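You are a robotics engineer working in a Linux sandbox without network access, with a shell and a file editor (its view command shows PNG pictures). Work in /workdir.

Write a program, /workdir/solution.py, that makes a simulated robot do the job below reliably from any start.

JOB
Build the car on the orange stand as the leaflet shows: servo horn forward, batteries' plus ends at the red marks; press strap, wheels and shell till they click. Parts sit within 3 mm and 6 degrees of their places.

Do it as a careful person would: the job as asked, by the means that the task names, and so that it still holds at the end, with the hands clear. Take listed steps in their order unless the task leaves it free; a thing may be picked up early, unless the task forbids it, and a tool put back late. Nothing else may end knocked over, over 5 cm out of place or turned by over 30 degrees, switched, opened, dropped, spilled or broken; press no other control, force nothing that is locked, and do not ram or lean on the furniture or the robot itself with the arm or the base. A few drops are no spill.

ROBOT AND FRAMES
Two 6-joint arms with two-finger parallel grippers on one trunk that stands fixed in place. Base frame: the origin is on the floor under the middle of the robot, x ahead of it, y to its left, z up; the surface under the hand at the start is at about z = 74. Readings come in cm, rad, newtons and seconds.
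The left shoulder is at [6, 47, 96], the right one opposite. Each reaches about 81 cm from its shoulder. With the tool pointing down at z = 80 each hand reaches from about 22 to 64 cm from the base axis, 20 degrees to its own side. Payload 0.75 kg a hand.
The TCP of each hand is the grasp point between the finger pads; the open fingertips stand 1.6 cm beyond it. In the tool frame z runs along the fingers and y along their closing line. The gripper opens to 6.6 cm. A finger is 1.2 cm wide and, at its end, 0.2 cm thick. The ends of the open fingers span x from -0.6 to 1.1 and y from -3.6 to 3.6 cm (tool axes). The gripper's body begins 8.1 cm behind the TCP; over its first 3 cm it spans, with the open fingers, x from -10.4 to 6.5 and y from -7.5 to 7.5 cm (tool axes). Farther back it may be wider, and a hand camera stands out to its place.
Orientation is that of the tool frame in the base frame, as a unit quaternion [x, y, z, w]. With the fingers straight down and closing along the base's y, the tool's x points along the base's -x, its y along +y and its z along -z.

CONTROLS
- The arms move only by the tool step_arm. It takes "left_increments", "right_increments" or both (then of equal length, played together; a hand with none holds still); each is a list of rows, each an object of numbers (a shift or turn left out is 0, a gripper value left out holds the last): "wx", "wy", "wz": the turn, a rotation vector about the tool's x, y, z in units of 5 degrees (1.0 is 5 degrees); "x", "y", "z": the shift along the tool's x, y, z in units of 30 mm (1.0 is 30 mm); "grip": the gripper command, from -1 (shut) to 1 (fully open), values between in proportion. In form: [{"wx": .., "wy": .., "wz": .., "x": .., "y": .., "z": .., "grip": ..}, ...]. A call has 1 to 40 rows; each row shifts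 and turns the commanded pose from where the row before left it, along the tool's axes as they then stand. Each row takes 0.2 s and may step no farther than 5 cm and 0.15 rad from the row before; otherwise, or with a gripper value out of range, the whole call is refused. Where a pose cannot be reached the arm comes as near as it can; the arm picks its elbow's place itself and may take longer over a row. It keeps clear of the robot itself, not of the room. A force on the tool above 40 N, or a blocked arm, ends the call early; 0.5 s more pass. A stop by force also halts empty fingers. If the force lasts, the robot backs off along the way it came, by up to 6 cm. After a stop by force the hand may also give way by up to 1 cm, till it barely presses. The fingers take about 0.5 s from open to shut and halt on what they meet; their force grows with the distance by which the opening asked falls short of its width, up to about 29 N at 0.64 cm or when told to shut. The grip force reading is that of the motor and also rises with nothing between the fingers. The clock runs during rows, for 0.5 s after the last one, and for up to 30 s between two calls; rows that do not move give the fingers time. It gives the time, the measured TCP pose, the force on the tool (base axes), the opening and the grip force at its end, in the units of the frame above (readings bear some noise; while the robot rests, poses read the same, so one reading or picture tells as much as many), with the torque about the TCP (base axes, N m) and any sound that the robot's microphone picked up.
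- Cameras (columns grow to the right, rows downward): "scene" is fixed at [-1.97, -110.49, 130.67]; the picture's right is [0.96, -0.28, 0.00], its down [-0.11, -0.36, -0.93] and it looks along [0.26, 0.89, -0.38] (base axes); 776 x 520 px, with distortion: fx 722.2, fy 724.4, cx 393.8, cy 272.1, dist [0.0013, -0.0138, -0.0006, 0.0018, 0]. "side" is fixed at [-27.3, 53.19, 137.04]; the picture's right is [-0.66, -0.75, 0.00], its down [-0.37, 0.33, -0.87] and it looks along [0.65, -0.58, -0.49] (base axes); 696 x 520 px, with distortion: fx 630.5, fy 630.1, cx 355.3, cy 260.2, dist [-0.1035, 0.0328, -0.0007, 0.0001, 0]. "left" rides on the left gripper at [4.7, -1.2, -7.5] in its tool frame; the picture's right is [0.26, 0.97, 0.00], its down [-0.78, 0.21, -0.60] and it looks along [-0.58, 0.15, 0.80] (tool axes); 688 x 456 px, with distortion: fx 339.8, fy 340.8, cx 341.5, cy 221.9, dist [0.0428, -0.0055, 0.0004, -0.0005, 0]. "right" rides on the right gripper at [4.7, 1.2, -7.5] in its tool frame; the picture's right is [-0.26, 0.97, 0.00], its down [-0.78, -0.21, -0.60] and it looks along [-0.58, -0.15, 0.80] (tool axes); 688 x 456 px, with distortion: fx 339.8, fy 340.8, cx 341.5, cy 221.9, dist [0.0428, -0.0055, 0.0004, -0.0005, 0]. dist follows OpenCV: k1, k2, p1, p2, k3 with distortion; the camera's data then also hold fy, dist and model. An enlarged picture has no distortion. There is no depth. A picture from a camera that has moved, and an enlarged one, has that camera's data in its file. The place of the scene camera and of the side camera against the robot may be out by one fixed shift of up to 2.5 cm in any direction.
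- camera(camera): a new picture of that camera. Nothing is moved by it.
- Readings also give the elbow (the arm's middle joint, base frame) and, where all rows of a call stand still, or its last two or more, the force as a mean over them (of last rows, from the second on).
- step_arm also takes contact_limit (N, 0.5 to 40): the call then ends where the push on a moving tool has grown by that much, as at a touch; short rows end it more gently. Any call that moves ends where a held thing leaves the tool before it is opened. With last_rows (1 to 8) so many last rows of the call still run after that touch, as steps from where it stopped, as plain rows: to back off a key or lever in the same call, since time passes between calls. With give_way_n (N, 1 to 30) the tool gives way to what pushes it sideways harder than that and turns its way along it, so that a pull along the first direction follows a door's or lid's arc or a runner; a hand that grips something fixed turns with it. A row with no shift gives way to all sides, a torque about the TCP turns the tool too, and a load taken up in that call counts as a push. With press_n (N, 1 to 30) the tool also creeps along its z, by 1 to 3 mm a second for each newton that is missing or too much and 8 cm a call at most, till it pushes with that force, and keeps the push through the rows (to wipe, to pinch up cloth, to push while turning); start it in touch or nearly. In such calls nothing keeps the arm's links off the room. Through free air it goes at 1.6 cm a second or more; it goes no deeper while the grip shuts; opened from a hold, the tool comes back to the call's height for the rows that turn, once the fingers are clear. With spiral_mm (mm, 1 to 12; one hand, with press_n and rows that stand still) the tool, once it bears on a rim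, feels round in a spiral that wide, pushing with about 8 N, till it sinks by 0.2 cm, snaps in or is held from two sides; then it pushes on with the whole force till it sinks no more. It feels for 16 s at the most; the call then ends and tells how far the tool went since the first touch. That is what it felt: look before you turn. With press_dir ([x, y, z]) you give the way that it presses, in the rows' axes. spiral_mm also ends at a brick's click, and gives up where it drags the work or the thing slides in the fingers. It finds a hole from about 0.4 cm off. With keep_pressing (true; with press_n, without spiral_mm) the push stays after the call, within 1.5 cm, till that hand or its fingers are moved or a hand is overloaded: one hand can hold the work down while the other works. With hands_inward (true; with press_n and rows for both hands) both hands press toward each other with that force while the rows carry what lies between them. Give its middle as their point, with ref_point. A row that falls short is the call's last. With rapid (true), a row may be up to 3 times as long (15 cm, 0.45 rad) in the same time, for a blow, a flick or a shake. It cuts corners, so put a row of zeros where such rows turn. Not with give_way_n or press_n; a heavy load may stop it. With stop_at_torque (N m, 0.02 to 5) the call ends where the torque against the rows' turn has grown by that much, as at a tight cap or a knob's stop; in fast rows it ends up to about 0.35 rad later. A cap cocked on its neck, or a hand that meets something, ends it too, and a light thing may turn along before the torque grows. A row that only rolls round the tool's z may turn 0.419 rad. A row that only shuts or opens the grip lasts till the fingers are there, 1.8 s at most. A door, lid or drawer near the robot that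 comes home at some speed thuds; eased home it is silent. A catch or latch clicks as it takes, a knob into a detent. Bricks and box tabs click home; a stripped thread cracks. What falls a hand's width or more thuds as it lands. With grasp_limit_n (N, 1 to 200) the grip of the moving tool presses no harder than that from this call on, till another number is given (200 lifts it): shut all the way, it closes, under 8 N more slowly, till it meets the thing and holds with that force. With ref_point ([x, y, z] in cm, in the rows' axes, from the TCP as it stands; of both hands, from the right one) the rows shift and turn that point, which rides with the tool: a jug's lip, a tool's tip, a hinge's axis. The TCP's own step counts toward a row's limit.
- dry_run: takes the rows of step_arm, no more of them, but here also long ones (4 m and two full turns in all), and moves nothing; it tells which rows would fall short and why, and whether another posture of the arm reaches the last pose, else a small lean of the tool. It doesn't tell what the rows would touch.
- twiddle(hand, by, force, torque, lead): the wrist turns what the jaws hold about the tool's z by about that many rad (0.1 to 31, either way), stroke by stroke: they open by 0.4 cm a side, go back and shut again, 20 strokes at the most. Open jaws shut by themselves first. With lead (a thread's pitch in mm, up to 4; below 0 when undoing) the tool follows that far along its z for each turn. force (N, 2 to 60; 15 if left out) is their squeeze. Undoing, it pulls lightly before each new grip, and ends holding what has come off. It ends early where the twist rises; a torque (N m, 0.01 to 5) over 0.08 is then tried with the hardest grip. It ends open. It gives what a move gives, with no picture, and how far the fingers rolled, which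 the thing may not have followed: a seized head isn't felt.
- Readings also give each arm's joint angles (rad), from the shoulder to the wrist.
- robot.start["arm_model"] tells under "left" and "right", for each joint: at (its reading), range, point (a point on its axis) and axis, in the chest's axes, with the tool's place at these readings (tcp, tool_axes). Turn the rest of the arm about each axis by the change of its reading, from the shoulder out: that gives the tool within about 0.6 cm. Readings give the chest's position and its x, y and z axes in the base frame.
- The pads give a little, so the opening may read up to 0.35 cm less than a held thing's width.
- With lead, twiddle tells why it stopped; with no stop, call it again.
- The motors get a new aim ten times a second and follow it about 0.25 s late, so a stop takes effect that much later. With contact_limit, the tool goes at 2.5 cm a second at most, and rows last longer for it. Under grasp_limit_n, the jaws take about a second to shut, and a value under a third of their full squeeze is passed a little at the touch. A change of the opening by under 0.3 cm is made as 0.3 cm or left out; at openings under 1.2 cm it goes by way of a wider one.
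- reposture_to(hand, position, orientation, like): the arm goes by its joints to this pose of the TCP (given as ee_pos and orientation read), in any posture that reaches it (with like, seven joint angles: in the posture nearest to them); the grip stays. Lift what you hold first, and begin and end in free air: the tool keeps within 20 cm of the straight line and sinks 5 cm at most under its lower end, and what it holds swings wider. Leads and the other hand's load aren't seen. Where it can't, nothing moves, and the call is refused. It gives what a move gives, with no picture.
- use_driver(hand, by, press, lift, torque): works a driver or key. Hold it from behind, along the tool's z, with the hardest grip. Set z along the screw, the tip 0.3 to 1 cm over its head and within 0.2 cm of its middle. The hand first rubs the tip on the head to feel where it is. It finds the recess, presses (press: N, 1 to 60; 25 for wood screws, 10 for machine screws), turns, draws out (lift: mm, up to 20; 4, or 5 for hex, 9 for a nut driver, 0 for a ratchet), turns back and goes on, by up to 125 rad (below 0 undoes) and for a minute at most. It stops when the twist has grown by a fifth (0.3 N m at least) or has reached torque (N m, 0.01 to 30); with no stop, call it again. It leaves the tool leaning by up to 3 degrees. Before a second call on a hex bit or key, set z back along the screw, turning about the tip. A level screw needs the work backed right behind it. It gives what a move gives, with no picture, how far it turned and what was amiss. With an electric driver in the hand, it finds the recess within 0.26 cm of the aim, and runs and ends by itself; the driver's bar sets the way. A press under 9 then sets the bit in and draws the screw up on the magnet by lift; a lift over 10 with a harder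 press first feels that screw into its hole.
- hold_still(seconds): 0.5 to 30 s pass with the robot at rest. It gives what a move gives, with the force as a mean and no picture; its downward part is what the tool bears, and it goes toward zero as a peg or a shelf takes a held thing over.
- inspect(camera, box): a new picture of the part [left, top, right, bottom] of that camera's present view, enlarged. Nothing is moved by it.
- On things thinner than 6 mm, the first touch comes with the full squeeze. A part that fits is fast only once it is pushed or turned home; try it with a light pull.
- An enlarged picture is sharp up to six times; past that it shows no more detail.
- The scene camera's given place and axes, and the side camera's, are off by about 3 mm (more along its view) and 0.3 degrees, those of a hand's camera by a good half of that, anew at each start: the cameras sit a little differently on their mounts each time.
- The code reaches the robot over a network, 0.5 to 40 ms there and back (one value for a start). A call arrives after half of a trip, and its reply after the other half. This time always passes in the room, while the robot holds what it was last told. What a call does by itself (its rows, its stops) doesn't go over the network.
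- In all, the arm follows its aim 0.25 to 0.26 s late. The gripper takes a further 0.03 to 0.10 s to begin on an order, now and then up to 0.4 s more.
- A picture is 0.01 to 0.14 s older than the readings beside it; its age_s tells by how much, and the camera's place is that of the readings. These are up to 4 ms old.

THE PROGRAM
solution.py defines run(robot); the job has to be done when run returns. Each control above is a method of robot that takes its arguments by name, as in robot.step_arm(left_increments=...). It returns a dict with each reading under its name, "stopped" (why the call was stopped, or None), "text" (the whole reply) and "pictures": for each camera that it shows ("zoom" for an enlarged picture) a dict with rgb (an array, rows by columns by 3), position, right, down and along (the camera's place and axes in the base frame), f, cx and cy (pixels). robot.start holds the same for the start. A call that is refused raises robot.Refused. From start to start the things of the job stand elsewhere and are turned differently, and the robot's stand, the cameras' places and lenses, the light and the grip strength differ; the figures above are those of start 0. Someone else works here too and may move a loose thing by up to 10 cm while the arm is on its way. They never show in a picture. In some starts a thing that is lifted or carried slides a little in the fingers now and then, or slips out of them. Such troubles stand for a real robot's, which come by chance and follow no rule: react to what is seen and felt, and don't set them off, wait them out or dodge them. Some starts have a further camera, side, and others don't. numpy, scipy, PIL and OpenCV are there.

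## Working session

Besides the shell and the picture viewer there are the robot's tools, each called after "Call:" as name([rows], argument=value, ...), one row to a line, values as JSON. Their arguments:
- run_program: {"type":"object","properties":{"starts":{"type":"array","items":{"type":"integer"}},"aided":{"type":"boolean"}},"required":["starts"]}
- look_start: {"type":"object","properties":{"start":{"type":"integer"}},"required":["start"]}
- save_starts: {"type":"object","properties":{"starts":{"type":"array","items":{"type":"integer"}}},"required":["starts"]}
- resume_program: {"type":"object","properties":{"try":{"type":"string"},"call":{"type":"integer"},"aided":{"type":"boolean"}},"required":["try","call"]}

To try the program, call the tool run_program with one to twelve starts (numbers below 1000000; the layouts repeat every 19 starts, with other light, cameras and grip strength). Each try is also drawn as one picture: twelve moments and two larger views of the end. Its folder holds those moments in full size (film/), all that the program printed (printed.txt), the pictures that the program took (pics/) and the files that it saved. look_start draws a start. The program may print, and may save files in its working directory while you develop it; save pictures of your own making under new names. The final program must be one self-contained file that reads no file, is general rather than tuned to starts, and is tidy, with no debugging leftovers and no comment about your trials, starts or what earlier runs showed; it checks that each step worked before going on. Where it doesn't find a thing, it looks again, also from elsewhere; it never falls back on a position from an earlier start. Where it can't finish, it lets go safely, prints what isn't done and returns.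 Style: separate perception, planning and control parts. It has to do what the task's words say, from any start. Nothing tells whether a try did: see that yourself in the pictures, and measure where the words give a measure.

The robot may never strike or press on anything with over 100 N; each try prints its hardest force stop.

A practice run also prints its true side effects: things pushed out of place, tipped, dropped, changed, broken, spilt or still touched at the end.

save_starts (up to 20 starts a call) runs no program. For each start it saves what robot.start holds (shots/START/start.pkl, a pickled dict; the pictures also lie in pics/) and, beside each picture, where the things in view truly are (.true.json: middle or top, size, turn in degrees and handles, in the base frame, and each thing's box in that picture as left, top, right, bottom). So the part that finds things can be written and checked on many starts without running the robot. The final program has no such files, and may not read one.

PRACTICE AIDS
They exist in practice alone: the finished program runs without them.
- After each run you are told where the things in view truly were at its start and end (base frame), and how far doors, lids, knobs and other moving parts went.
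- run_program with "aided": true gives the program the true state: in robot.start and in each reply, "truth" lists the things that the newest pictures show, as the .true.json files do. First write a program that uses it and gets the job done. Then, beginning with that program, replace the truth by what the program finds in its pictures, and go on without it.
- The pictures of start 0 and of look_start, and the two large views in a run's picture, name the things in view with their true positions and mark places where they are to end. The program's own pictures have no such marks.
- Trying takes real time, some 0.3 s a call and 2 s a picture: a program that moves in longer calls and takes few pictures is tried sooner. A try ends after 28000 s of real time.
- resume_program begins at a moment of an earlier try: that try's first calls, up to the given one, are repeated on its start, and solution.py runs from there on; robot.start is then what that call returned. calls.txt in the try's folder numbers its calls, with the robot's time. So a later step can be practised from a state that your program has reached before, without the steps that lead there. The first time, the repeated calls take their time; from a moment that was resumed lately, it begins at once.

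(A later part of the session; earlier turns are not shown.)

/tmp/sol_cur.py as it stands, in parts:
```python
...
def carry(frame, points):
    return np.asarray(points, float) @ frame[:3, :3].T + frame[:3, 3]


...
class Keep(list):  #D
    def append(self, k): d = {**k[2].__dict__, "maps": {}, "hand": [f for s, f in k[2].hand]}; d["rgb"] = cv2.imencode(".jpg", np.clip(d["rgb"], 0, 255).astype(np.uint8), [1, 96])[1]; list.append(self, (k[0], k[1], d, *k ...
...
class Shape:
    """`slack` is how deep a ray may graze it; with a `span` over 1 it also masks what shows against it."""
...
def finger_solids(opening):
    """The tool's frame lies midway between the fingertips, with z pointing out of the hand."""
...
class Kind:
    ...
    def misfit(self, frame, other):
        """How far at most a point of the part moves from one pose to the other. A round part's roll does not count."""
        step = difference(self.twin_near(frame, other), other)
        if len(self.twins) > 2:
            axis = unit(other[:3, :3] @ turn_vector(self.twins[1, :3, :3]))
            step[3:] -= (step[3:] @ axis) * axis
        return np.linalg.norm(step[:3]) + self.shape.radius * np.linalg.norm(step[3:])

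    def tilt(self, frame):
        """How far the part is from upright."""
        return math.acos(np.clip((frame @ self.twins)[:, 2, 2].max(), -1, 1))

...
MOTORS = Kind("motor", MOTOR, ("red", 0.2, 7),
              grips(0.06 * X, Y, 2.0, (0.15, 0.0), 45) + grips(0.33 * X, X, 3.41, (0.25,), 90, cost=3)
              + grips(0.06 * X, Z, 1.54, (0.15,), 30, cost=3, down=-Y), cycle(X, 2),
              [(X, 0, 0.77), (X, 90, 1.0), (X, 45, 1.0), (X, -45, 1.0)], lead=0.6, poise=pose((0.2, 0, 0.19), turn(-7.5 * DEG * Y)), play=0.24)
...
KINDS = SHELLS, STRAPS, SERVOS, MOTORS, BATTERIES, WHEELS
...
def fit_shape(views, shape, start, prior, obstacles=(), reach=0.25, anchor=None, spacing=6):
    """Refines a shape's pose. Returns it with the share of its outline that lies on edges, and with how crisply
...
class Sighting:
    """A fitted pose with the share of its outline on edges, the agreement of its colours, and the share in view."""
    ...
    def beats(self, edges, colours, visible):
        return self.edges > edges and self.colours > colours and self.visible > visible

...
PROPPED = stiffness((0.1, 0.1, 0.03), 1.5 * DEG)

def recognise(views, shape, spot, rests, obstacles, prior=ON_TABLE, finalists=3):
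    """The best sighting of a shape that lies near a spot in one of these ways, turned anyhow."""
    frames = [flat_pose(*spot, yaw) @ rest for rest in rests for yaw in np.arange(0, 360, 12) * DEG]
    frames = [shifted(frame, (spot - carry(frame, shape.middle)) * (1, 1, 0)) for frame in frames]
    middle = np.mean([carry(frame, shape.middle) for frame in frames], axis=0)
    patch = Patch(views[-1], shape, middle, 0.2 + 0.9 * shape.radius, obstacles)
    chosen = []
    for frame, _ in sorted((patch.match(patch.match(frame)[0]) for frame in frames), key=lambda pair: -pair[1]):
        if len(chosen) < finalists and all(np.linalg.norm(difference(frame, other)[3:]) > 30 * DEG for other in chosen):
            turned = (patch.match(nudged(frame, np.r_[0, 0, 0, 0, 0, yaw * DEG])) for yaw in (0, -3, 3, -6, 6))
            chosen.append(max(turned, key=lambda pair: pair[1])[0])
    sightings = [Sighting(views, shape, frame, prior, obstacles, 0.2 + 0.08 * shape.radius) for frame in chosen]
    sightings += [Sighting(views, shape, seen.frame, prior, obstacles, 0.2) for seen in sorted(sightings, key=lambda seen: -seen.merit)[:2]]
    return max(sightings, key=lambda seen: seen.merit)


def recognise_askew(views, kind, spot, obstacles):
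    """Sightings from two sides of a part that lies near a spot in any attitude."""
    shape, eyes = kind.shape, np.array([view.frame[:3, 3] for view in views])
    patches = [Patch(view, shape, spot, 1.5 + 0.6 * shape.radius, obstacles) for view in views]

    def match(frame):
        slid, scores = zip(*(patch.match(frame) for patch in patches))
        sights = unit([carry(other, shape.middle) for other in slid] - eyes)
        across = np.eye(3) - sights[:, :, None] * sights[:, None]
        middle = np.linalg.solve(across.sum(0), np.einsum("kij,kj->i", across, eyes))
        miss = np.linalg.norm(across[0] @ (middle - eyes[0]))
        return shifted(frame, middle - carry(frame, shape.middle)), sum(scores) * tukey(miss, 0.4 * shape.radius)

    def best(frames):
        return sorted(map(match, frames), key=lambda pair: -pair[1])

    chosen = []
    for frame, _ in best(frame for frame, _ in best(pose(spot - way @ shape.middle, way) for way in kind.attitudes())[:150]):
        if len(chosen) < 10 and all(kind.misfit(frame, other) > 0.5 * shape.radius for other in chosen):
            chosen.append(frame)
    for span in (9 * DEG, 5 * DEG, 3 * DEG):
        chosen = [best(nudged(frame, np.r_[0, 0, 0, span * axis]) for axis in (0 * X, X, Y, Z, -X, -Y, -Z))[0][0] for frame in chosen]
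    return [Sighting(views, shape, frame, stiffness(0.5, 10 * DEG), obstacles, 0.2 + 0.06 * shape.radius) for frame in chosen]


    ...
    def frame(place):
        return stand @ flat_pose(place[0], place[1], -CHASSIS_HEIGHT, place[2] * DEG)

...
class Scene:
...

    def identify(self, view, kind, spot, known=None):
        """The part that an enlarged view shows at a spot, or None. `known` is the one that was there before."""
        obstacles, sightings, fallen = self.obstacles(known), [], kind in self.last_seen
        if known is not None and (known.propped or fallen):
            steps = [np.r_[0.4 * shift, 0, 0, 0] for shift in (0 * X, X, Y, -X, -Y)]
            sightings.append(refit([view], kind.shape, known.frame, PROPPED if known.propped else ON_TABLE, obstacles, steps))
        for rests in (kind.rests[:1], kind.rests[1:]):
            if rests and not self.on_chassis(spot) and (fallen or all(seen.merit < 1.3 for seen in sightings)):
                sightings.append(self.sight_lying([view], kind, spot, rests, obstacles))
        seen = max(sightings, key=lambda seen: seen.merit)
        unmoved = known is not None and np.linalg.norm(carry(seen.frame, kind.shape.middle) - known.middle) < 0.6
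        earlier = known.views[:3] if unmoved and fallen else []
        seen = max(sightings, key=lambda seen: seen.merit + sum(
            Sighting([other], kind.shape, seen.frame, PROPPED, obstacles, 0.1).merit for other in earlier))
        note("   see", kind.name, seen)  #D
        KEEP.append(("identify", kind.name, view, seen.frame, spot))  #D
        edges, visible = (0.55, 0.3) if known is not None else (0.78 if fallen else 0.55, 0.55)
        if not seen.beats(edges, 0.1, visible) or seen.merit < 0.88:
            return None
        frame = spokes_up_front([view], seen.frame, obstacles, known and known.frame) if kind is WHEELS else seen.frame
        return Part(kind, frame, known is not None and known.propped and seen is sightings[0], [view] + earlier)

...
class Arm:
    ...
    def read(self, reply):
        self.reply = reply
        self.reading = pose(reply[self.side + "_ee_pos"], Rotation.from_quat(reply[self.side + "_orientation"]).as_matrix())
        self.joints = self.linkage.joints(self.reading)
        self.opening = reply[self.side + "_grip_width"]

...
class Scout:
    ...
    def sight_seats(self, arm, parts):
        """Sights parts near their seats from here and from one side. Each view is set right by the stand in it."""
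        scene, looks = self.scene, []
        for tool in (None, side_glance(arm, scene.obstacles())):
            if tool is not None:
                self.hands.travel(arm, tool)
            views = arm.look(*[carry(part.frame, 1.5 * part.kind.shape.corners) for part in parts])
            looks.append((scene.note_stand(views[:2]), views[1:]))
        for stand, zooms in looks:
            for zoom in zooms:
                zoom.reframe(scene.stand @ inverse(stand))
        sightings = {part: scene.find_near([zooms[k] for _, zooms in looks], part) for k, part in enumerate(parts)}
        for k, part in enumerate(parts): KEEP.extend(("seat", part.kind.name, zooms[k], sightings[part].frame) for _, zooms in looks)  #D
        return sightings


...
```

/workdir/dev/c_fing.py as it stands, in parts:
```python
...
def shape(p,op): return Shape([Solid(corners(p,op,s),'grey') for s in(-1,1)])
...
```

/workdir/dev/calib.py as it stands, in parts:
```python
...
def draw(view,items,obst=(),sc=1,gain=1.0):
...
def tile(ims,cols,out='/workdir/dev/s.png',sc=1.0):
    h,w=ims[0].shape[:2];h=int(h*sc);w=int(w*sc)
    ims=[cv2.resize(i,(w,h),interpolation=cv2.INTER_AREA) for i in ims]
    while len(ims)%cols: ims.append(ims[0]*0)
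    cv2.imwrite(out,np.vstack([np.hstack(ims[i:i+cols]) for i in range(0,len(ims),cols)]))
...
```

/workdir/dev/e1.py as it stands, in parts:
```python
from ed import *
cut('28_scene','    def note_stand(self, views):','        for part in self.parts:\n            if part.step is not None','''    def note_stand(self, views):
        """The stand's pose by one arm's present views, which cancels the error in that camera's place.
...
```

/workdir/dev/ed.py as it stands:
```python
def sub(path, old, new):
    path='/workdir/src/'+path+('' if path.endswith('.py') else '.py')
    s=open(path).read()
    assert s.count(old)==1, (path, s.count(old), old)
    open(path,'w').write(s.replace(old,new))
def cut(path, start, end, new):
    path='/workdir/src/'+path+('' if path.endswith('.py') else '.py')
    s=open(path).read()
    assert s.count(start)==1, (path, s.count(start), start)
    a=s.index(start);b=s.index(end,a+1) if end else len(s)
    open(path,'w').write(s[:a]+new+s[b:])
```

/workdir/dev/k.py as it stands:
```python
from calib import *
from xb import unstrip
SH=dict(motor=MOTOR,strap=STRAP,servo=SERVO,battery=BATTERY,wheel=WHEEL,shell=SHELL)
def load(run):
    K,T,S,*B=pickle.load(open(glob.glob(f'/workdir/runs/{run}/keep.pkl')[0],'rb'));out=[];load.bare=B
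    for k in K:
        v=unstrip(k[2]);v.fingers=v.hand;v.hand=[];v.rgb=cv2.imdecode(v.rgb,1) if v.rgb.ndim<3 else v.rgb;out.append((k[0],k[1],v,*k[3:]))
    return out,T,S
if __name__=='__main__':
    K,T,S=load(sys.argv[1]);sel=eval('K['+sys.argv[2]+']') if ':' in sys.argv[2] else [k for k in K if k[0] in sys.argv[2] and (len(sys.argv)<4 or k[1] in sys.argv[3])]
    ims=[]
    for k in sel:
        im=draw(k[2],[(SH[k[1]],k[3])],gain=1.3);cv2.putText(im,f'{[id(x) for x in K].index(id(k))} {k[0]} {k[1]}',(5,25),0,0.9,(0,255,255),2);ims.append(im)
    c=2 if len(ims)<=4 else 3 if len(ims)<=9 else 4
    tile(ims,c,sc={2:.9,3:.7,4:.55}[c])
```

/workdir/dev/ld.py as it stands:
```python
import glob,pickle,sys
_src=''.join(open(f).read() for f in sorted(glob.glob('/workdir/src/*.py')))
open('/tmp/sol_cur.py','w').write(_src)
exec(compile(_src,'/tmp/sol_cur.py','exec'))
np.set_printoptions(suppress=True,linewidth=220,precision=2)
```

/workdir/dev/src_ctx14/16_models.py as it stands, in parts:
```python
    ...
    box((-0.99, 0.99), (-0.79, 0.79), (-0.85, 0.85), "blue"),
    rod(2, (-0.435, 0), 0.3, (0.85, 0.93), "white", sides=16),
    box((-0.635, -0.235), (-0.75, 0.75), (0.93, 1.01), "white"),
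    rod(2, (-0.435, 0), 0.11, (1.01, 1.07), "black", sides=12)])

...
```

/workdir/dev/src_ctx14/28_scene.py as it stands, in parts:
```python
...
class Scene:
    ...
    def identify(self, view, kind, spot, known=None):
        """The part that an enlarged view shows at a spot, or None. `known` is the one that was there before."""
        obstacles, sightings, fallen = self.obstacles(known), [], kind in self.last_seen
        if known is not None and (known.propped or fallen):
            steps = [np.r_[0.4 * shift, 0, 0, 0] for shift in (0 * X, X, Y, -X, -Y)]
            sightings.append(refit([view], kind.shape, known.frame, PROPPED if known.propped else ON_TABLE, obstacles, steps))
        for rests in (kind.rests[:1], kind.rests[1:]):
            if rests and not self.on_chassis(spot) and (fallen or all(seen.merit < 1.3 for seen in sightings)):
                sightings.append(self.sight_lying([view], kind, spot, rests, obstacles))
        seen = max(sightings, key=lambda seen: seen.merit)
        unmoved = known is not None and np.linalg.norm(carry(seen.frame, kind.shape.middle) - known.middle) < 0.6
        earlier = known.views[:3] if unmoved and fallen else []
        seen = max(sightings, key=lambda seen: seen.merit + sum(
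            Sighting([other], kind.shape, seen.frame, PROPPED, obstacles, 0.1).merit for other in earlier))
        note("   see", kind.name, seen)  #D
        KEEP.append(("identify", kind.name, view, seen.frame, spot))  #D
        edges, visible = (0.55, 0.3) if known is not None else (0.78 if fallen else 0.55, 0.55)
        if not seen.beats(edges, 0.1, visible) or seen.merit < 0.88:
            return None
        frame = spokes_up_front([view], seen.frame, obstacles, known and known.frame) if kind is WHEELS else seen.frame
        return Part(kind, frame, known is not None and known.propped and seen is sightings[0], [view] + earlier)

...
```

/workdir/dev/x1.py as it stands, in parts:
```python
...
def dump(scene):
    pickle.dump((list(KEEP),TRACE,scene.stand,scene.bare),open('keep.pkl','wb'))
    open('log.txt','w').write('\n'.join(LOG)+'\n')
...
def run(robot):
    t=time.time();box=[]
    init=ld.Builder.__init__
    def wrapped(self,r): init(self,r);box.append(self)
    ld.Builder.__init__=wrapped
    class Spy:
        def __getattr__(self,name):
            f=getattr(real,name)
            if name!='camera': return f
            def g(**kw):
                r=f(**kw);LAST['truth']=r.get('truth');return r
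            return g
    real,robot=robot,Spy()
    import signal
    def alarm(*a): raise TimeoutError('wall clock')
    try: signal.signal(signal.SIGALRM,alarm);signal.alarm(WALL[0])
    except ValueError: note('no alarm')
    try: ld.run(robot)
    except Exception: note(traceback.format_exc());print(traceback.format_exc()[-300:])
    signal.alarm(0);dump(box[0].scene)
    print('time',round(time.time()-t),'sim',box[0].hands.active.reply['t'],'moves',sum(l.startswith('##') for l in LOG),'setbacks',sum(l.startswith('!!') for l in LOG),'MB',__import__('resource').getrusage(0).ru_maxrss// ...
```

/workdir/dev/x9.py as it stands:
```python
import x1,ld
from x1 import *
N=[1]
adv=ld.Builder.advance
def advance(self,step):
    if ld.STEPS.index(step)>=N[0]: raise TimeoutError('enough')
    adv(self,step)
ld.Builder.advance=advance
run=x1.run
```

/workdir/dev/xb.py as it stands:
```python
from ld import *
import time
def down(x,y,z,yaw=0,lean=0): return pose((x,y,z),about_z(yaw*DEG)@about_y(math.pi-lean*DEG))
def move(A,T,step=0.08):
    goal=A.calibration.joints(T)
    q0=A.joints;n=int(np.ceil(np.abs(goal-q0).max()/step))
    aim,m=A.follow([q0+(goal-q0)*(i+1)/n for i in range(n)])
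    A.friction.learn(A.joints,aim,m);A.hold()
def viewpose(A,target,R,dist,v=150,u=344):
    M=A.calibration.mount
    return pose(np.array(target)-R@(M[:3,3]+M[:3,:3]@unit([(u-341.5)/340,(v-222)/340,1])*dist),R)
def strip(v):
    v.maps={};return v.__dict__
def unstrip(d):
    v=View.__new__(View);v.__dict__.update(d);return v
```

View /workdir/dev/s.png

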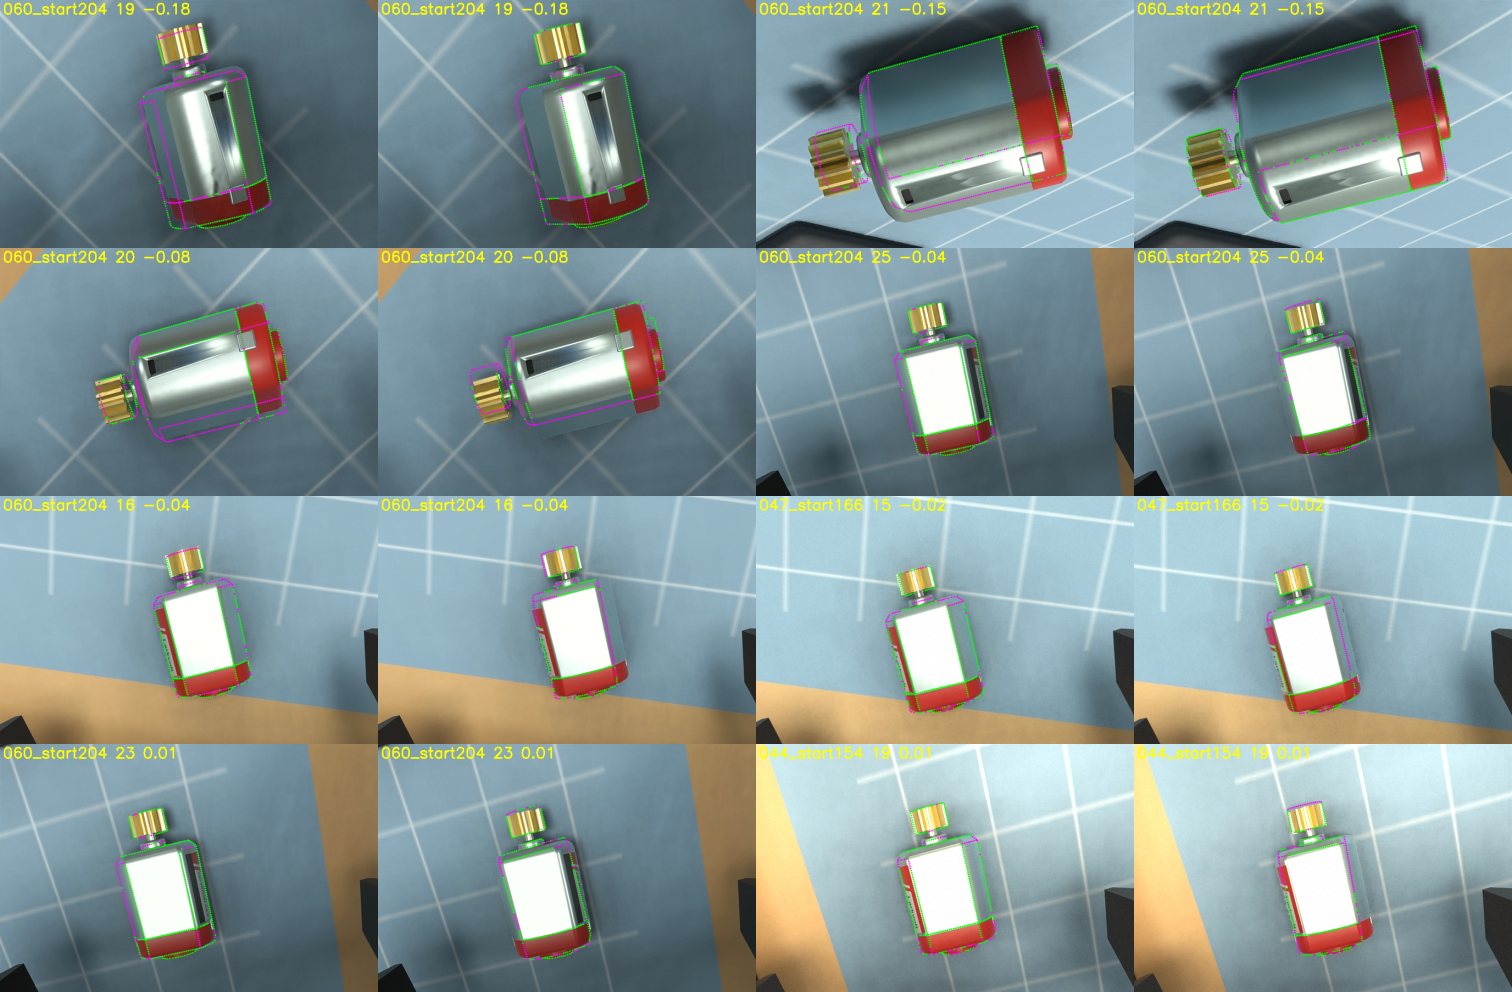

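```bash
cd /workdir/dev; cat > e2.py <<'E'
from k import *
import ld,inspect,random
src=open('/tmp/sol_cur.py').read();a=src.index('def recognise(');b=src.index('def recognise_askew')
exec(src[a:b].replace('def recognise(','def recall(').replace('return max(sightings, key=lambda seen: seen.merit)','return sightings'))
KI={k.name:k for k in KINDS}
part=int(sys.argv[1]);out=[]
runs=[d.split('/')[-2] for d in sorted(glob.glob('/workdir/runs/*/keep.pkl'))]
runs=[r for r in runs if int(r[:3])>=38][part::2]
t0=time.time();n={}
for r in runs[::-1]:
    K,T,S=load(r)
    for i,k in enumerate(K):
        if k[0]!='identify' or k[1]=='battery' or k[3][2,3]>75.3 and k[1]!='shell': continue
        kind=KI[k[1]];v,f=k[2],k[3]
        v.rgb=v.rgb.astype(np.float32);v.hand=[(Shape(finger_solids(6.59),-0.08),h) for h in v.fingers]
        s0=Sighting([v],kind.shape,f,PROPPED,[],0.1)
        if not s0.beats(.55,.1,.55) or s0.merit<.88 or (kind is not MOTORS and kind.tilt(f)<.2 and s0.merit>1.6): v.maps={};continue
        spot=np.r_[carry(f,kind.shape.middle)[:2],74]
        ss=recall([v],kind.shape,spot,kind.rests[:1],[],finalists=3)+recall([v],kind.shape,spot,kind.rests[1:],[],finalists=4*len(kind.rests)-5)
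        a=max(ss,key=lambda s:s.merit);b=max(ss,key=lambda s:s.merit+s.crispness)
        n[kind.name]=n.get(kind.name,0)+1
        v.maps={};v.hand=[];v.rgb=v.rgb.astype(np.uint8)
        if kind.misfit(a.frame,b.frame)>0.3:
            print(r,i,kind.name,a,'%.2f |'%a.crispness,b,'%.2f'%b.crispness,flush=True);out.append((r,i,kind.name,v.__dict__,a.frame,b.frame))
    if time.time()-t0>480: break
print(n,r)
pickle.dump(out,open(f'/tmp/cmp{part}.pkl','wb'))
E
(OMP_NUM_THREADS=1 T=570 ./r e2.py 0 > /tmp/c0.out 2>&1 &  OMP_NUM_THREADS=1 T=570 ./r e2.py 1 > /tmp/c1.out 2>&1; wait); cat /tmp/c0.out /tmp/c1.out | cut -c1-200
```

```text
060_start207 1 shell [32.18 36.21 77.58] yaw 157 up -0.98  0.80 0.65 0.49 0.38 | [33.46 36.14 74.  ] yaw 147 up 1.00  0.91 0.50 0.63 0.85
060_start207 22 motor [23.4  -0.78 75.  ] yaw 161 up 0.00  0.61 0.64 0.99 0.41 | [23.62 -0.7  74.77] yaw 165 up 1.00  0.72 0.51 1.00 0.48
047_start166 15 motor [34.14  0.07 75.  ] yaw 22 up 0.00  0.67 0.60 1.00 0.45 | [34.09  0.08 74.77] yaw 21 up 1.00  0.76 0.50 1.00 0.49
043_start15 28 wheel [34.16 -3.82 74.48] yaw 107 up -0.00  0.87 0.69 1.00 0.69 | [34.17 -3.81 74.49] yaw -156 up 0.00  0.87 0.69 1.00 0.69
{'shell': 34, 'servo': 18, 'motor': 80, 'strap': 3, 'wheel': 10} 038_start4
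060_start204 16 motor [34.57 -0.26 75.  ] yaw 20 up 0.00  0.59 0.68 1.00 0.39 | [34.56 -0.35 74.77] yaw 21 up 1.00  0.71 0.53 1.00 0.51
060_start204 25 motor [ 36.95 -13.51  75.  ] yaw -88 up -0.00  0.71 0.78 1.00 0.48 | [ 37.06 -13.47  74.77] yaw -91 up 1.00  0.78 0.67 1.00 0.53
057_start9 56 servo [24.94 -5.12 74.77] yaw 58 up 0.00  0.77 0.62 0.99 0.64 | [24.92 -5.1  74.77] yaw -122 up -0.00  0.82 0.54 0.99 0.69
{'motor': 83, 'shell': 45, 'strap': 7, 'servo': 37, 'wheel': 2} 038_start7
```

```bash
cd /workdir/dev; cat > e2.py <<'E'
from k import *
ims=[]
for r,i,n,d,a,b in pickle.load(open('/tmp/cmp1.pkl','rb'))[-1:]+pickle.load(open('/tmp/cmp0.pkl','rb'))[:1]:
    v=unstrip(d);v.rgb=v.rgb.astype(np.float32)
    for f in (a,b):
        im=draw(v,[(SH[n],f)],gain=1.0);ims.append(im)
tile(ims,2,sc=.9)
E
./r e2.py; grep -n "servo" ../runs/057_start9/log.txt | head -30 | cut -c1-200
```

```text
1:@@ cfg 9 {'only': ['motor', 'strap', 'servo'], 'times': 1, 'limit': 8, 'modes': ('late', 'hover', 'carry', 'carry'), 'seed': 5}
9: search ['shell', 'strap', 'servo', 'motor', 'battery', 'wheel'] [34.5 15. ] left True
12:   see servo [36.14 13.02 74.85] yaw 35 up 1.00  0.82 0.76 1.00
106:## steering servo left True from [36.14 13.02 74.85] to [32.51  0.99 80.08] cost 0.48 call 143
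107:   see servo [36.07 12.99 74.85] yaw 36 up 1.00  0.69 0.86 1.00
112:@@ drop steering servo carry tool [-1.49  7.06  3.84] [(-3.4, 8.3, 0.8, 90, -22.0)] t 316
114: search ['servo'] [35.67  8.04] left True
115:   see servo [33.88  9.41 74.79] yaw 17 up 0.00  0.96 0.53 1.00
116:## steering servo left False from [33.88  9.41 74.79] to [25.    1.   74.79] cost 104.60 call 157
117:   see servo [33.76  9.44 74.78] yaw 17 up -0.00  0.69 0.55 1.00
125:## steering servo right False from [25.    1.   74.79] to [25.   -5.5  74.79] cost 14.09 call 175
126:   see servo [24.72  0.85 75.  ] yaw 29 up -1.00  0.92 0.50 1.00
127:!! Setback the servo has moved call 177
128:## steering servo left False from [24.72  0.85 75.  ] to [26.  0. 75.] cost 105.76 call 178
129:   see servo [24.73  0.88 74.78] yaw 30 up -0.00  0.85 0.53 1.00
130:!! Setback the servo has moved call 180
131:## steering servo right False from [24.73  0.88 74.78] to [25.   -5.5  74.79] cost 14.09 call 181
132:   see servo [24.71  0.94 74.78] yaw 29 up -0.00  0.83 0.48 1.00
140:## steering servo right False from [25.   -5.5  74.79] to [26.   -7.84 75.07] cost 10.71 call 200
141:   see servo [24.94 -5.12 74.77] yaw 58 up 0.00  0.78 0.62 0.99
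149:## steering servo right True from [26.   -7.5  74.85] to [32.51  0.99 80.08] cost 0.30 call 218
150:   see servo [25.67 -7.9  74.84] yaw -19 up 1.00  0.83 0.81 1.00
151:!! Setback the servo has moved call 219
152:## steering servo right True from [25.67 -7.9  74.84] to [32.51  0.99 80.08] cost 0.31 call 220
153:   see servo [25.68 -7.88 74.84] yaw -20 up 1.00  0.78 0.79 1.00
166:  seated steering servo [-0.05 -0.01 -0.  ] 0.10 0.83 0.70 1.00 [(0.0, 80.2, 0)]
```

View /workdir/dev/s.png

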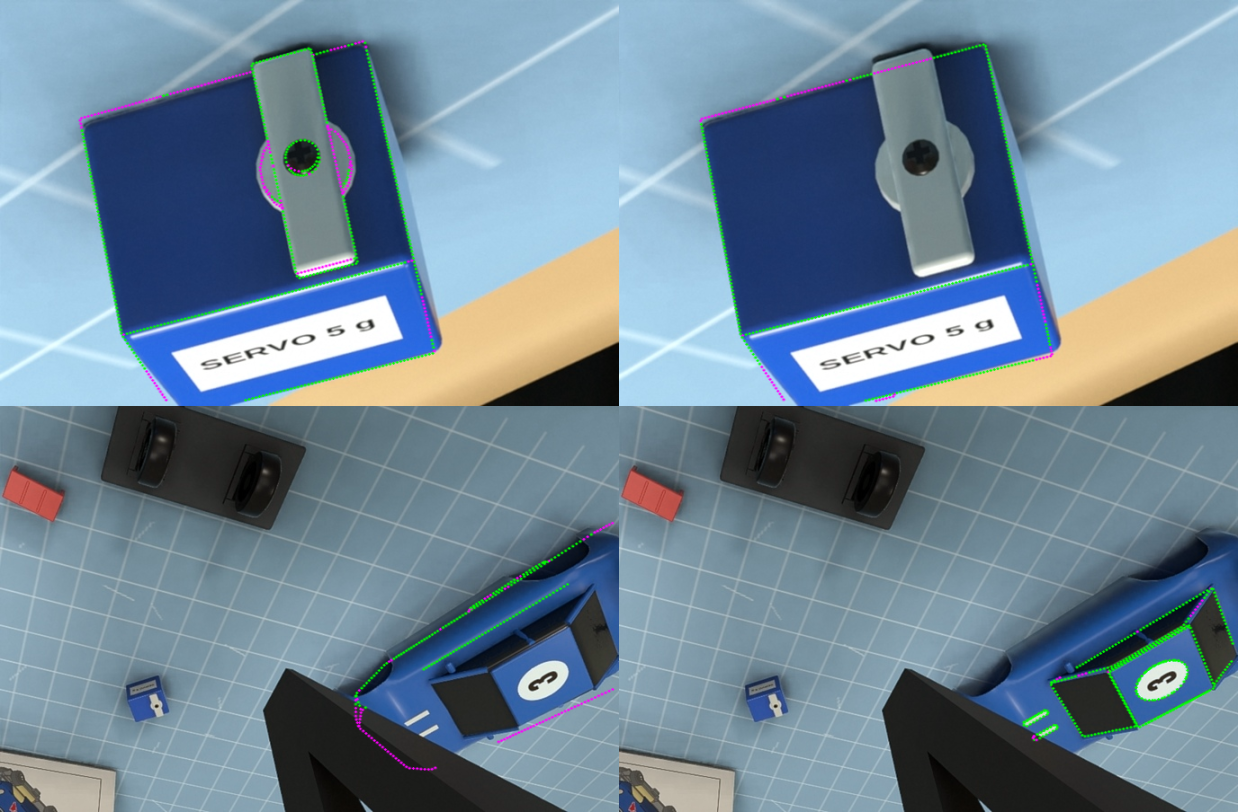

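```bash
cd /workdir/dev; cat > e2.py <<'E'
from k import *
V=[]
for r in ['057_start9','052_start185','052_start186','051_start181','051_start182','050_start177','050_start178','049_start175']:
    K,T,S=load(r)
    for k in K:
        if k[1]=='servo' and k[0] in('identify','seat') and np.linalg.norm(k[2].frame[:3,3]-k[3][:3,3])<17:
            v=k[2];v.rgb=v.rgb.astype(np.float32);v.hand=[(Shape(finger_solids(6.59),-0.08),h) for h in v.fingers];V.append((v,k[3]))
print(len(V))
def mk(p):
    return Shape([box((-0.99, 0.99), (-0.79, 0.79), (-0.85, 0.85), "blue"),
    rod(2, (p['cx'], 0), p['r'], (0.85, p['z1']), "white", sides=16),
    box((p['cx']-p['w'], p['cx']+p['w']), (-p['l'], p['l']), (p['z1'], p['z2']), "white"),
    rod(2, (p['cx'], 0), p['s'], (p['z2'], 1.07), "black", sides=12)])
def sc(p):
    s=mk(p);a=np.array([fit_shape([v],s,f,PROPPED,[],0.05)[1:] for v,f in V]);return a.mean(0)
p=dict(cx=-.435,r=.3,z1=.93,z2=1.01,w=.2,l=.75,s=.11);print(sc(p))
for key,vals in dict(r=(.33,.35,.37,.39),l=(.72,.78,.81),w=(.18,.22),z1=(.89,.91,.95),z2=(.99,1.03),cx=(-.45,-.42),s=(.1,.125)).items():
    res=[(sc({**p,key:x}).sum(),x) for x in (p[key],)+vals];print(key,[(x,round(float(s),3)) for s,x in res]);p[key]=max(res)[1]
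print(p,sc(p))
E
./r e2.py
```

```text
32
[0.8 0.7]
r [(0.3, 1.493), (0.33, 1.552), (0.35, 1.546), (0.37, 1.46), (0.39, 1.39)]
l [(0.75, 1.552), (0.72, 1.51), (0.78, 1.552), (0.81, 1.508)]
w [(0.2, 1.552), (0.18, 1.522), (0.22, 1.541)]
z1 [(0.93, 1.552), (0.89, 1.529), (0.91, 1.542), (0.95, 1.562)]
z2 [(1.01, 1.562), (0.99, 1.57), (1.03, 1.55)]
cx [(-0.435, 1.57), (-0.45, 1.564), (-0.42, 1.552)]
s [(0.11, 1.57), (0.1, 1.563), (0.125, 1.568)]
{'cx': -0.435, 'r': 0.33, 'z1': 0.95, 'z2': 0.99, 'w': 0.2, 'l': 0.78, 's': 0.11} [0.83 0.74]
```

```bash
cd /workdir/dev; grep -n "seen = max(sightings, key=lambda seen: seen.merit)" -B12 -A12 ../src/28_scene.py; cat > e.py <<'E'
from ed import *
sub('16_models','''rod(2, (-0.435, 0), 0.3, (0.85, 0.93), "white", sides=16),
    box((-0.635, -0.235), (-0.75, 0.75), (0.93, 1.01), "white"),
    rod(2, (-0.435, 0), 0.11, (1.01, 1.07), "black", sides=12)])''','''rod(2, (-0.435, 0), 0.34, (0.85, 0.94), "white", sides=16),
    box((-0.635, -0.235), (-0.765, 0.765), (0.94, 1.0), "white"),
    rod(2, (-0.435, 0), 0.11, (1.0, 1.07), "black", sides=12)])''')
sub('28_scene','''        seen = max(sightings, key=lambda seen: seen.merit)
        unmoved''','''        odds = {seen: seen.merit + 0.5 * seen.crispness + 0.05 * (kind.tilt(seen.frame) < 0.3) for seen in sightings}
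        seen = max(sightings, key=odds.get)
        unmoved''')
sub('28_scene','''key=lambda seen: seen.merit + sum(
            Sighting([other]''','''key=lambda seen: odds[seen] + sum(
            Sighting([other]''')
sub('28_scene','''"""The part that an enlarged view shows at a spot, or None. `known` is the one that was there before."""''','''"""The part that an enlarged view shows at a spot, or None. `known` is the one that was there before.
        In doubt, a part is taken to lie upright."""''')
E
./r e.py; sed -i 's/^N=\[1\]/N=[3]/' x9.py; sed -i "s/^    except Exception: note(traceback.format_exc());print(traceback.format_exc()\[-300:\])/    except Exception: note(traceback.format_exc());print(traceback.format_exc()[-300 if 'enough' not in traceback.format_exc() else -8:])/" x1.py
```

```text
228-        under = self.floor(carry(seen.frame, kind.shape.middle))
229-        return seen if under[2] == floor[2] else recognise(views, kind.shape, under, rests, obstacles, finalists=finalists)
230-
231-    def identify(self, view, kind, spot, known=None):
232-        """The part that an enlarged view shows at a spot, or None. `known` is the one that was there before."""
233-        obstacles, sightings, fallen = self.obstacles(known), [], kind in self.last_seen
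234-        if known is not None and (known.propped or fallen):
235-            steps = [np.r_[0.4 * shift, 0, 0, 0] for shift in (0 * X, X, Y, -X, -Y)]
236-            sightings.append(refit([view], kind.shape, known.frame, PROPPED if known.propped else ON_TABLE, obstacles, steps))
237-        for rests in (kind.rests[:1], kind.rests[1:]):
238-            if rests and not self.on_chassis(spot) and (fallen or all(seen.merit < 1.3 for seen in sightings)):
239-                sightings.append(self.sight_lying([view], kind, spot, rests, obstacles))
240:        seen = max(sightings, key=lambda seen: seen.merit)
241-        unmoved = known is not None and np.linalg.norm(carry(seen.frame, kind.shape.middle) - known.middle) < 0.6
242-        earlier = known.views[:3] if unmoved and fallen else []
243-        seen = max(sightings, key=lambda seen: seen.merit + sum(
244-            Sighting([other], kind.shape, seen.frame, PROPPED, obstacles, 0.1).merit for other in earlier))
245-        note("   see", kind.name, seen)  #D
246-        KEEP.append(("identify", kind.name, view, seen.frame, spot))  #D
247-        edges, visible = (0.55, 0.3) if known is not None else (0.78 if fallen else 0.55, 0.55)
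248-        if not seen.beats(edges, 0.1, visible) or seen.merit < 0.88:
249-            return None
250-        frame = spokes_up_front([view], seen.frame, obstacles, known and known.frame) if kind is WHEELS else seen.frame
251-        return Part(kind, frame, known is not None and known.propped and seen is sightings[0], [view] + earlier)
252-
```

Call:
run_program(starts=[204,207], aided=true)

```text
start 204: the program ran to its end; ended at 427 s after 215 calls; force stops 0; side effects: none; picture: runs/061_start204/film.png
truly, at the start (base frame, cm): club motor middle [34.3, 0.0, 74.8], turned -159.0 degrees; steering servo middle [45.3, 19.1, 74.9], turned -10.0 degrees; race battery middle [53.5, -19.6, 74.9], turned 90.0 degrees; race battery middle [53.5, -23.8, 74.9], turned 90.0 degrees; race battery middle [53.5, -28.0, 74.9], turned 90.0 degrees; race battery middle [53.5, -32.2, 74.9], turned 90.0 degrees; motor strap middle [49.4, 7.6, 74.6], turned 41.0 degrees; race wheel middle [39.5, -19.7, 75.6], turned 0.0 degrees; race wheel middle [39.5, -24.3, 75.6], turned 0.0 degrees; race wheel middle [39.5, 14.3, 75.6], turned -180.0 degrees; race wheel middle [39.5, 9.7, 75.6], turned -180.0 degrees; blue body shell middle [56.8, 30.2, 75.9], turned 6.0 degrees; model car leaflet middle [65.4, -7.3, 88.3], turned -88.0 degrees
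truly, at the end (base frame, cm): club motor middle [52.1, -5.0, 80.0], turned 179.0 degrees; steering servo middle [44.0, -5.0, 80.2], turned 90.0 degrees; race battery middle [53.5, -19.6, 74.9], turned 90.0 degrees; race battery middle [53.5, -23.8, 74.9], turned 90.0 degrees; race battery middle [53.5, -28.0, 74.9], turned 90.0 degrees; race battery middle [53.5, -32.2, 74.9], turned 90.0 degrees; motor strap middle [51.8, -5.0, 80.4], turned -90.0 degrees; race wheel middle [39.5, -19.7, 75.6], turned 0.0 degrees; race wheel middle [39.5, -24.3, 75.6], turned 0.0 degrees; race wheel middle [39.5, 14.3, 75.6], turned -180.0 degrees; race wheel middle [39.5, 9.7, 75.6], turned -180.0 degrees; blue body shell middle [56.8, 30.2, 75.9], turned 6.0 degrees; white paint pot middle [63.8, -52.8, 76.2], turned -87.0 degrees; green paint pot middle [63.0, -58.0, 76.2], turned -85.0 degrees; junior prize cup middle [56.5, -72.5, 78.9], turned -81.0 degrees; red paint pot middle [68.5, -50.5, 76.2], turned -110.0 degrees
 enough

time 200 sim 426.6 moves 5 setbacks 0 MB 288

start 207: the program ran to its end; ended at 275 s after 151 calls; force stops 0; side effects: none; picture: runs/061_start207/film.png
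truly, at the start (base frame, cm): club motor middle [24.2, 6.7, 74.8], turned -21.0 degrees; steering servo middle [41.4, 18.4, 74.9], turned 35.0 degrees; race battery middle [43.5, -14.6, 74.9], turned 90.0 degrees; race battery middle [43.5, -18.8, 74.9], turned 90.0 degrees; race battery middle [43.5, -23.0, 74.9], turned 90.0 degrees; race battery middle [43.5, -27.2, 74.9], turned 90.0 degrees; motor strap middle [32.5, 10.1, 74.6], turned 79.0 degrees; race wheel middle [29.5, -14.7, 75.6], turned 0.0 degrees; race wheel middle [29.5, -19.3, 75.6], turned 0.0 degrees; race wheel middle [29.5, 19.3, 75.6], turned 180.0 degrees; race wheel middle [29.5, 14.7, 75.6], turned 180.0 degrees; blue body shell middle [34.9, 35.1, 75.9], turned -122.0 degrees; model car leaflet middle [55.5, -2.4, 88.3], turned -88.0 degrees
truly, at the end (base frame, cm): club motor middle [42.1, 0.0, 80.0], turned 180.0 degrees; steering servo middle [34.0, 0.0, 80.2], turned 90.0 degrees; race battery middle [43.5, -14.6, 74.9], turned 90.0 degrees; race battery middle [43.5, -18.8, 74.9], turned 90.0 degrees; race battery middle [43.5, -23.0, 74.9], turned 90.0 degrees; race battery middle [43.5, -27.2, 74.9], turned 90.0 degrees; motor strap middle [41.8, 0.0, 80.4], turned -90.0 degrees; race wheel middle [29.5, -14.7, 75.6], turned 0.0 degrees; race wheel middle [29.5, -19.3, 75.6], turned 0.0 degrees; race wheel middle [29.5, 19.3, 75.6], turned 180.0 degrees; race wheel middle [29.5, 14.7, 75.6], turned 180.0 degrees; blue body shell middle [34.9, 35.1, 75.9], turned -122.0 degrees; white paint pot middle [53.8, -47.8, 76.2], turned -87.0 degrees; green paint pot middle [53.0, -53.0, 76.2], turned -85.0 degrees; junior prize cup middle [46.5, -67.5, 78.9], turned -81.0 degrees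; red paint pot middle [58.5, -45.5, 76.2], turned -110.0 degrees
 enough

time 135 sim 275.5 moves 3 setbacks 0 MB 310
```

Call:
save_starts(starts=[1000,1001,1002,1003,1004,1005,1006,1007,1008,1009,1010,1011,1012,1013,1014,1015,1016,1017,1018,1019])

```text
shots/1000: start.pkl, pics/000_scene.true.json, pics/000_right.true.json, pics/000_left.true.json, pics/000_side.true.json
shots/1001: start.pkl, pics/000_scene.true.json, pics/000_right.true.json, pics/000_left.true.json, pics/000_side.true.json
shots/1002: start.pkl, pics/000_scene.true.json, pics/000_right.true.json, pics/000_left.true.json, pics/000_side.true.json
shots/1003: start.pkl, pics/000_scene.true.json, pics/000_right.true.json, pics/000_left.true.json, pics/000_side.true.json
shots/1004: start.pkl, pics/000_scene.true.json, pics/000_right.true.json, pics/000_left.true.json, pics/000_side.true.json
shots/1005: start.pkl, pics/000_scene.true.json, pics/000_right.true.json, pics/000_left.true.json, pics/000_side.true.json
shots/1006: start.pkl, pics/000_scene.true.json, pics/000_right.true.json, pics/000_left.true.json, pics/000_side.true.json
shots/1007: start.pkl, pics/000_scene.true.json, pics/000_right.true.json, pics/000_left.true.json, pics/000_side.true.json
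shots/1008: start.pkl, pics/000_scene.true.json, pics/000_right.true.json, pics/000_left.true.json, pics/000_side.true.json
shots/1009: start.pkl, pics/000_scene.true.json, pics/000_right.true.json, pics/000_left.true.json, pics/000_side.true.json
shots/1010: start.pkl, pics/000_scene.true.json, pics/000_right.true.json, pics/000_left.true.json, pics/000_side.true.json
shots/1011: start.pkl, pics/000_scene.true.json, pics/000_right.true.json, pics/000_left.true.json, pics/000_side.true.json
shots/1012: start.pkl, pics/000_scene.true.json, pics/000_right.true.json, pics/000_left.true.json, pics/000_side.true.json
shots/1013: start.pkl, pics/000_scene.true.json, pics/000_right.true.json, pics/000_left.true.json, pics/000_side.true.json
shots/1014: start.pkl, pics/000_scene.true.json, pics/000_right.true.json, pics/000_left.true.json, pics/000_side.true.json
shots/1015: start.pkl, pics/000_scene.true.json, pics/000_right.true.json, pics/000_left.true.json, pics/000_side.true.json
shots/1016: start.pkl, pics/000_scene.true.json, pics/000_right.true.json, pics/000_left.true.json, pics/000_side.true.json
shots/1017: start.pkl, pics/000_scene.true.json, pics/000_right.true.json, pics/000_left.true.json, pics/000_side.true.json
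shots/1018: start.pkl, pics/000_scene.true.json, pics/000_right.true.json, pics/000_left.true.json, pics/000_side.true.json
shots/1019: start.pkl, pics/000_scene.true.json, pics/000_right.true.json, pics/000_left.true.json, pics/000_side.true.json
```

```bash
df -h /workdir | tail -1
```

```text
/dev/vda        252G   12G   70G  15% /
```

Call:
save_starts(starts=[1020,1021,1022,1023,1024,1025,1026,1027,1028,1029,1030,1031,1032,1033,1034,1035,1036,1037,1038,1039])

```text
shots/1020: start.pkl, pics/000_scene.true.json, pics/000_right.true.json, pics/000_left.true.json, pics/000_side.true.json
shots/1021: start.pkl, pics/000_scene.true.json, pics/000_right.true.json, pics/000_left.true.json, pics/000_side.true.json
shots/1022: start.pkl, pics/000_scene.true.json, pics/000_right.true.json, pics/000_left.true.json, pics/000_side.true.json
shots/1023: start.pkl, pics/000_scene.true.json, pics/000_right.true.json, pics/000_left.true.json, pics/000_side.true.json
shots/1024: start.pkl, pics/000_scene.true.json, pics/000_right.true.json, pics/000_left.true.json, pics/000_side.true.json
shots/1025: start.pkl, pics/000_scene.true.json, pics/000_right.true.json, pics/000_left.true.json, pics/000_side.true.json
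shots/1026: start.pkl, pics/000_scene.true.json, pics/000_right.true.json, pics/000_left.true.json, pics/000_side.true.json
shots/1027: start.pkl, pics/000_scene.true.json, pics/000_right.true.json, pics/000_left.true.json, pics/000_side.true.json
shots/1028: start.pkl, pics/000_scene.true.json, pics/000_right.true.json, pics/000_left.true.json, pics/000_side.true.json
shots/1029: start.pkl, pics/000_scene.true.json, pics/000_right.true.json, pics/000_left.true.json, pics/000_side.true.json
shots/1030: start.pkl, pics/000_scene.true.json, pics/000_right.true.json, pics/000_left.true.json, pics/000_side.true.json
shots/1031: start.pkl, pics/000_scene.true.json, pics/000_right.true.json, pics/000_left.true.json, pics/000_side.true.json
shots/1032: start.pkl, pics/000_scene.true.json, pics/000_right.true.json, pics/000_left.true.json, pics/000_side.true.json
shots/1033: start.pkl, pics/000_scene.true.json, pics/000_right.true.json, pics/000_left.true.json, pics/000_side.true.json
shots/1034: start.pkl, pics/000_scene.true.json, pics/000_right.true.json, pics/000_left.true.json, pics/000_side.true.json
shots/1035: start.pkl, pics/000_scene.true.json, pics/000_right.true.json, pics/000_left.true.json, pics/000_side.true.json
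shots/1036: start.pkl, pics/000_scene.true.json, pics/000_right.true.json, pics/000_left.true.json, pics/000_side.true.json
shots/1037: start.pkl, pics/000_scene.true.json, pics/000_right.true.json, pics/000_left.true.json, pics/000_side.true.json
shots/1038: start.pkl, pics/000_scene.true.json, pics/000_right.true.json, pics/000_left.true.json, pics/000_side.true.json
shots/1039: start.pkl, pics/000_scene.true.json, pics/000_right.true.json, pics/000_left.true.json, pics/000_side.true.json
```

Call:
save_starts(starts=[1040,1041,1042,1043,1044,1045,1046,1047,1048,1049,1050,1051,1052,1053,1054,1055,1056,1057,1058,1059])

```text
shots/1040: start.pkl, pics/000_scene.true.json, pics/000_right.true.json, pics/000_left.true.json, pics/000_side.true.json
shots/1041: start.pkl, pics/000_scene.true.json, pics/000_right.true.json, pics/000_left.true.json, pics/000_side.true.json
shots/1042: start.pkl, pics/000_scene.true.json, pics/000_right.true.json, pics/000_left.true.json, pics/000_side.true.json
shots/1043: start.pkl, pics/000_scene.true.json, pics/000_right.true.json, pics/000_left.true.json, pics/000_side.true.json
shots/1044: start.pkl, pics/000_scene.true.json, pics/000_right.true.json, pics/000_left.true.json, pics/000_side.true.json
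shots/1045: start.pkl, pics/000_scene.true.json, pics/000_right.true.json, pics/000_left.true.json, pics/000_side.true.json
shots/1046: start.pkl, pics/000_scene.true.json, pics/000_right.true.json, pics/000_left.true.json, pics/000_side.true.json
shots/1047: start.pkl, pics/000_scene.true.json, pics/000_right.true.json, pics/000_left.true.json, pics/000_side.true.json
shots/1048: start.pkl, pics/000_scene.true.json, pics/000_right.true.json, pics/000_left.true.json, pics/000_side.true.json
shots/1049: start.pkl, pics/000_scene.true.json, pics/000_right.true.json, pics/000_left.true.json, pics/000_side.true.json
shots/1050: start.pkl, pics/000_scene.true.json, pics/000_right.true.json, pics/000_left.true.json, pics/000_side.true.json
shots/1051: start.pkl, pics/000_scene.true.json, pics/000_right.true.json, pics/000_left.true.json, pics/000_side.true.json
shots/1052: start.pkl, pics/000_scene.true.json, pics/000_right.true.json, pics/000_left.true.json, pics/000_side.true.json
shots/1053: start.pkl, pics/000_scene.true.json, pics/000_right.true.json, pics/000_left.true.json, pics/000_side.true.json
shots/1054: start.pkl, pics/000_scene.true.json, pics/000_right.true.json, pics/000_left.true.json, pics/000_side.true.json
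shots/1055: start.pkl, pics/000_scene.true.json, pics/000_right.true.json, pics/000_left.true.json, pics/000_side.true.json
shots/1056: start.pkl, pics/000_scene.true.json, pics/000_right.true.json, pics/000_left.true.json, pics/000_side.true.json
shots/1057: start.pkl, pics/000_scene.true.json, pics/000_right.true.json, pics/000_left.true.json, pics/000_side.true.json
shots/1058: start.pkl, pics/000_scene.true.json, pics/000_right.true.json, pics/000_left.true.json, pics/000_side.true.json
shots/1059: start.pkl, pics/000_scene.true.json, pics/000_right.true.json, pics/000_left.true.json, pics/000_side.true.json
```

Call:
save_starts(starts=[1060,1061,1062,1063,1064,1065,1066,1067,1068,1069,1070,1071,1072,1073,1074,1075,1076,1077,1078,1079])

```text
shots/1060: start.pkl, pics/000_scene.true.json, pics/000_right.true.json, pics/000_left.true.json, pics/000_side.true.json
shots/1061: start.pkl, pics/000_scene.true.json, pics/000_right.true.json, pics/000_left.true.json, pics/000_side.true.json
shots/1062: start.pkl, pics/000_scene.true.json, pics/000_right.true.json, pics/000_left.true.json, pics/000_side.true.json
shots/1063: start.pkl, pics/000_scene.true.json, pics/000_right.true.json, pics/000_left.true.json, pics/000_side.true.json
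shots/1064: start.pkl, pics/000_scene.true.json, pics/000_right.true.json, pics/000_left.true.json, pics/000_side.true.json
shots/1065: start.pkl, pics/000_scene.true.json, pics/000_right.true.json, pics/000_left.true.json, pics/000_side.true.json
shots/1066: start.pkl, pics/000_scene.true.json, pics/000_right.true.json, pics/000_left.true.json, pics/000_side.true.json
shots/1067: start.pkl, pics/000_scene.true.json, pics/000_right.true.json, pics/000_left.true.json, pics/000_side.true.json
shots/1068: start.pkl, pics/000_scene.true.json, pics/000_right.true.json, pics/000_left.true.json, pics/000_side.true.json
shots/1069: start.pkl, pics/000_scene.true.json, pics/000_right.true.json, pics/000_left.true.json, pics/000_side.true.json
shots/1070: start.pkl, pics/000_scene.true.json, pics/000_right.true.json, pics/000_left.true.json, pics/000_side.true.json
shots/1071: start.pkl, pics/000_scene.true.json, pics/000_right.true.json, pics/000_left.true.json, pics/000_side.true.json
shots/1072: start.pkl, pics/000_scene.true.json, pics/000_right.true.json, pics/000_left.true.json, pics/000_side.true.json
shots/1073: start.pkl, pics/000_scene.true.json, pics/000_right.true.json, pics/000_left.true.json, pics/000_side.true.json
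shots/1074: start.pkl, pics/000_scene.true.json, pics/000_right.true.json, pics/000_left.true.json, pics/000_side.true.json
shots/1075: start.pkl, pics/000_scene.true.json, pics/000_right.true.json, pics/000_left.true.json, pics/000_side.true.json
shots/1076: start.pkl, pics/000_scene.true.json, pics/000_right.true.json, pics/000_left.true.json, pics/000_side.true.json
shots/1077: start.pkl, pics/000_scene.true.json, pics/000_right.true.json, pics/000_left.true.json, pics/000_side.true.json
shots/1078: start.pkl, pics/000_scene.true.json, pics/000_right.true.json, pics/000_left.true.json, pics/000_side.true.json
shots/1079: start.pkl, pics/000_scene.true.json, pics/000_right.true.json, pics/000_left.true.json, pics/000_side.true.json
```

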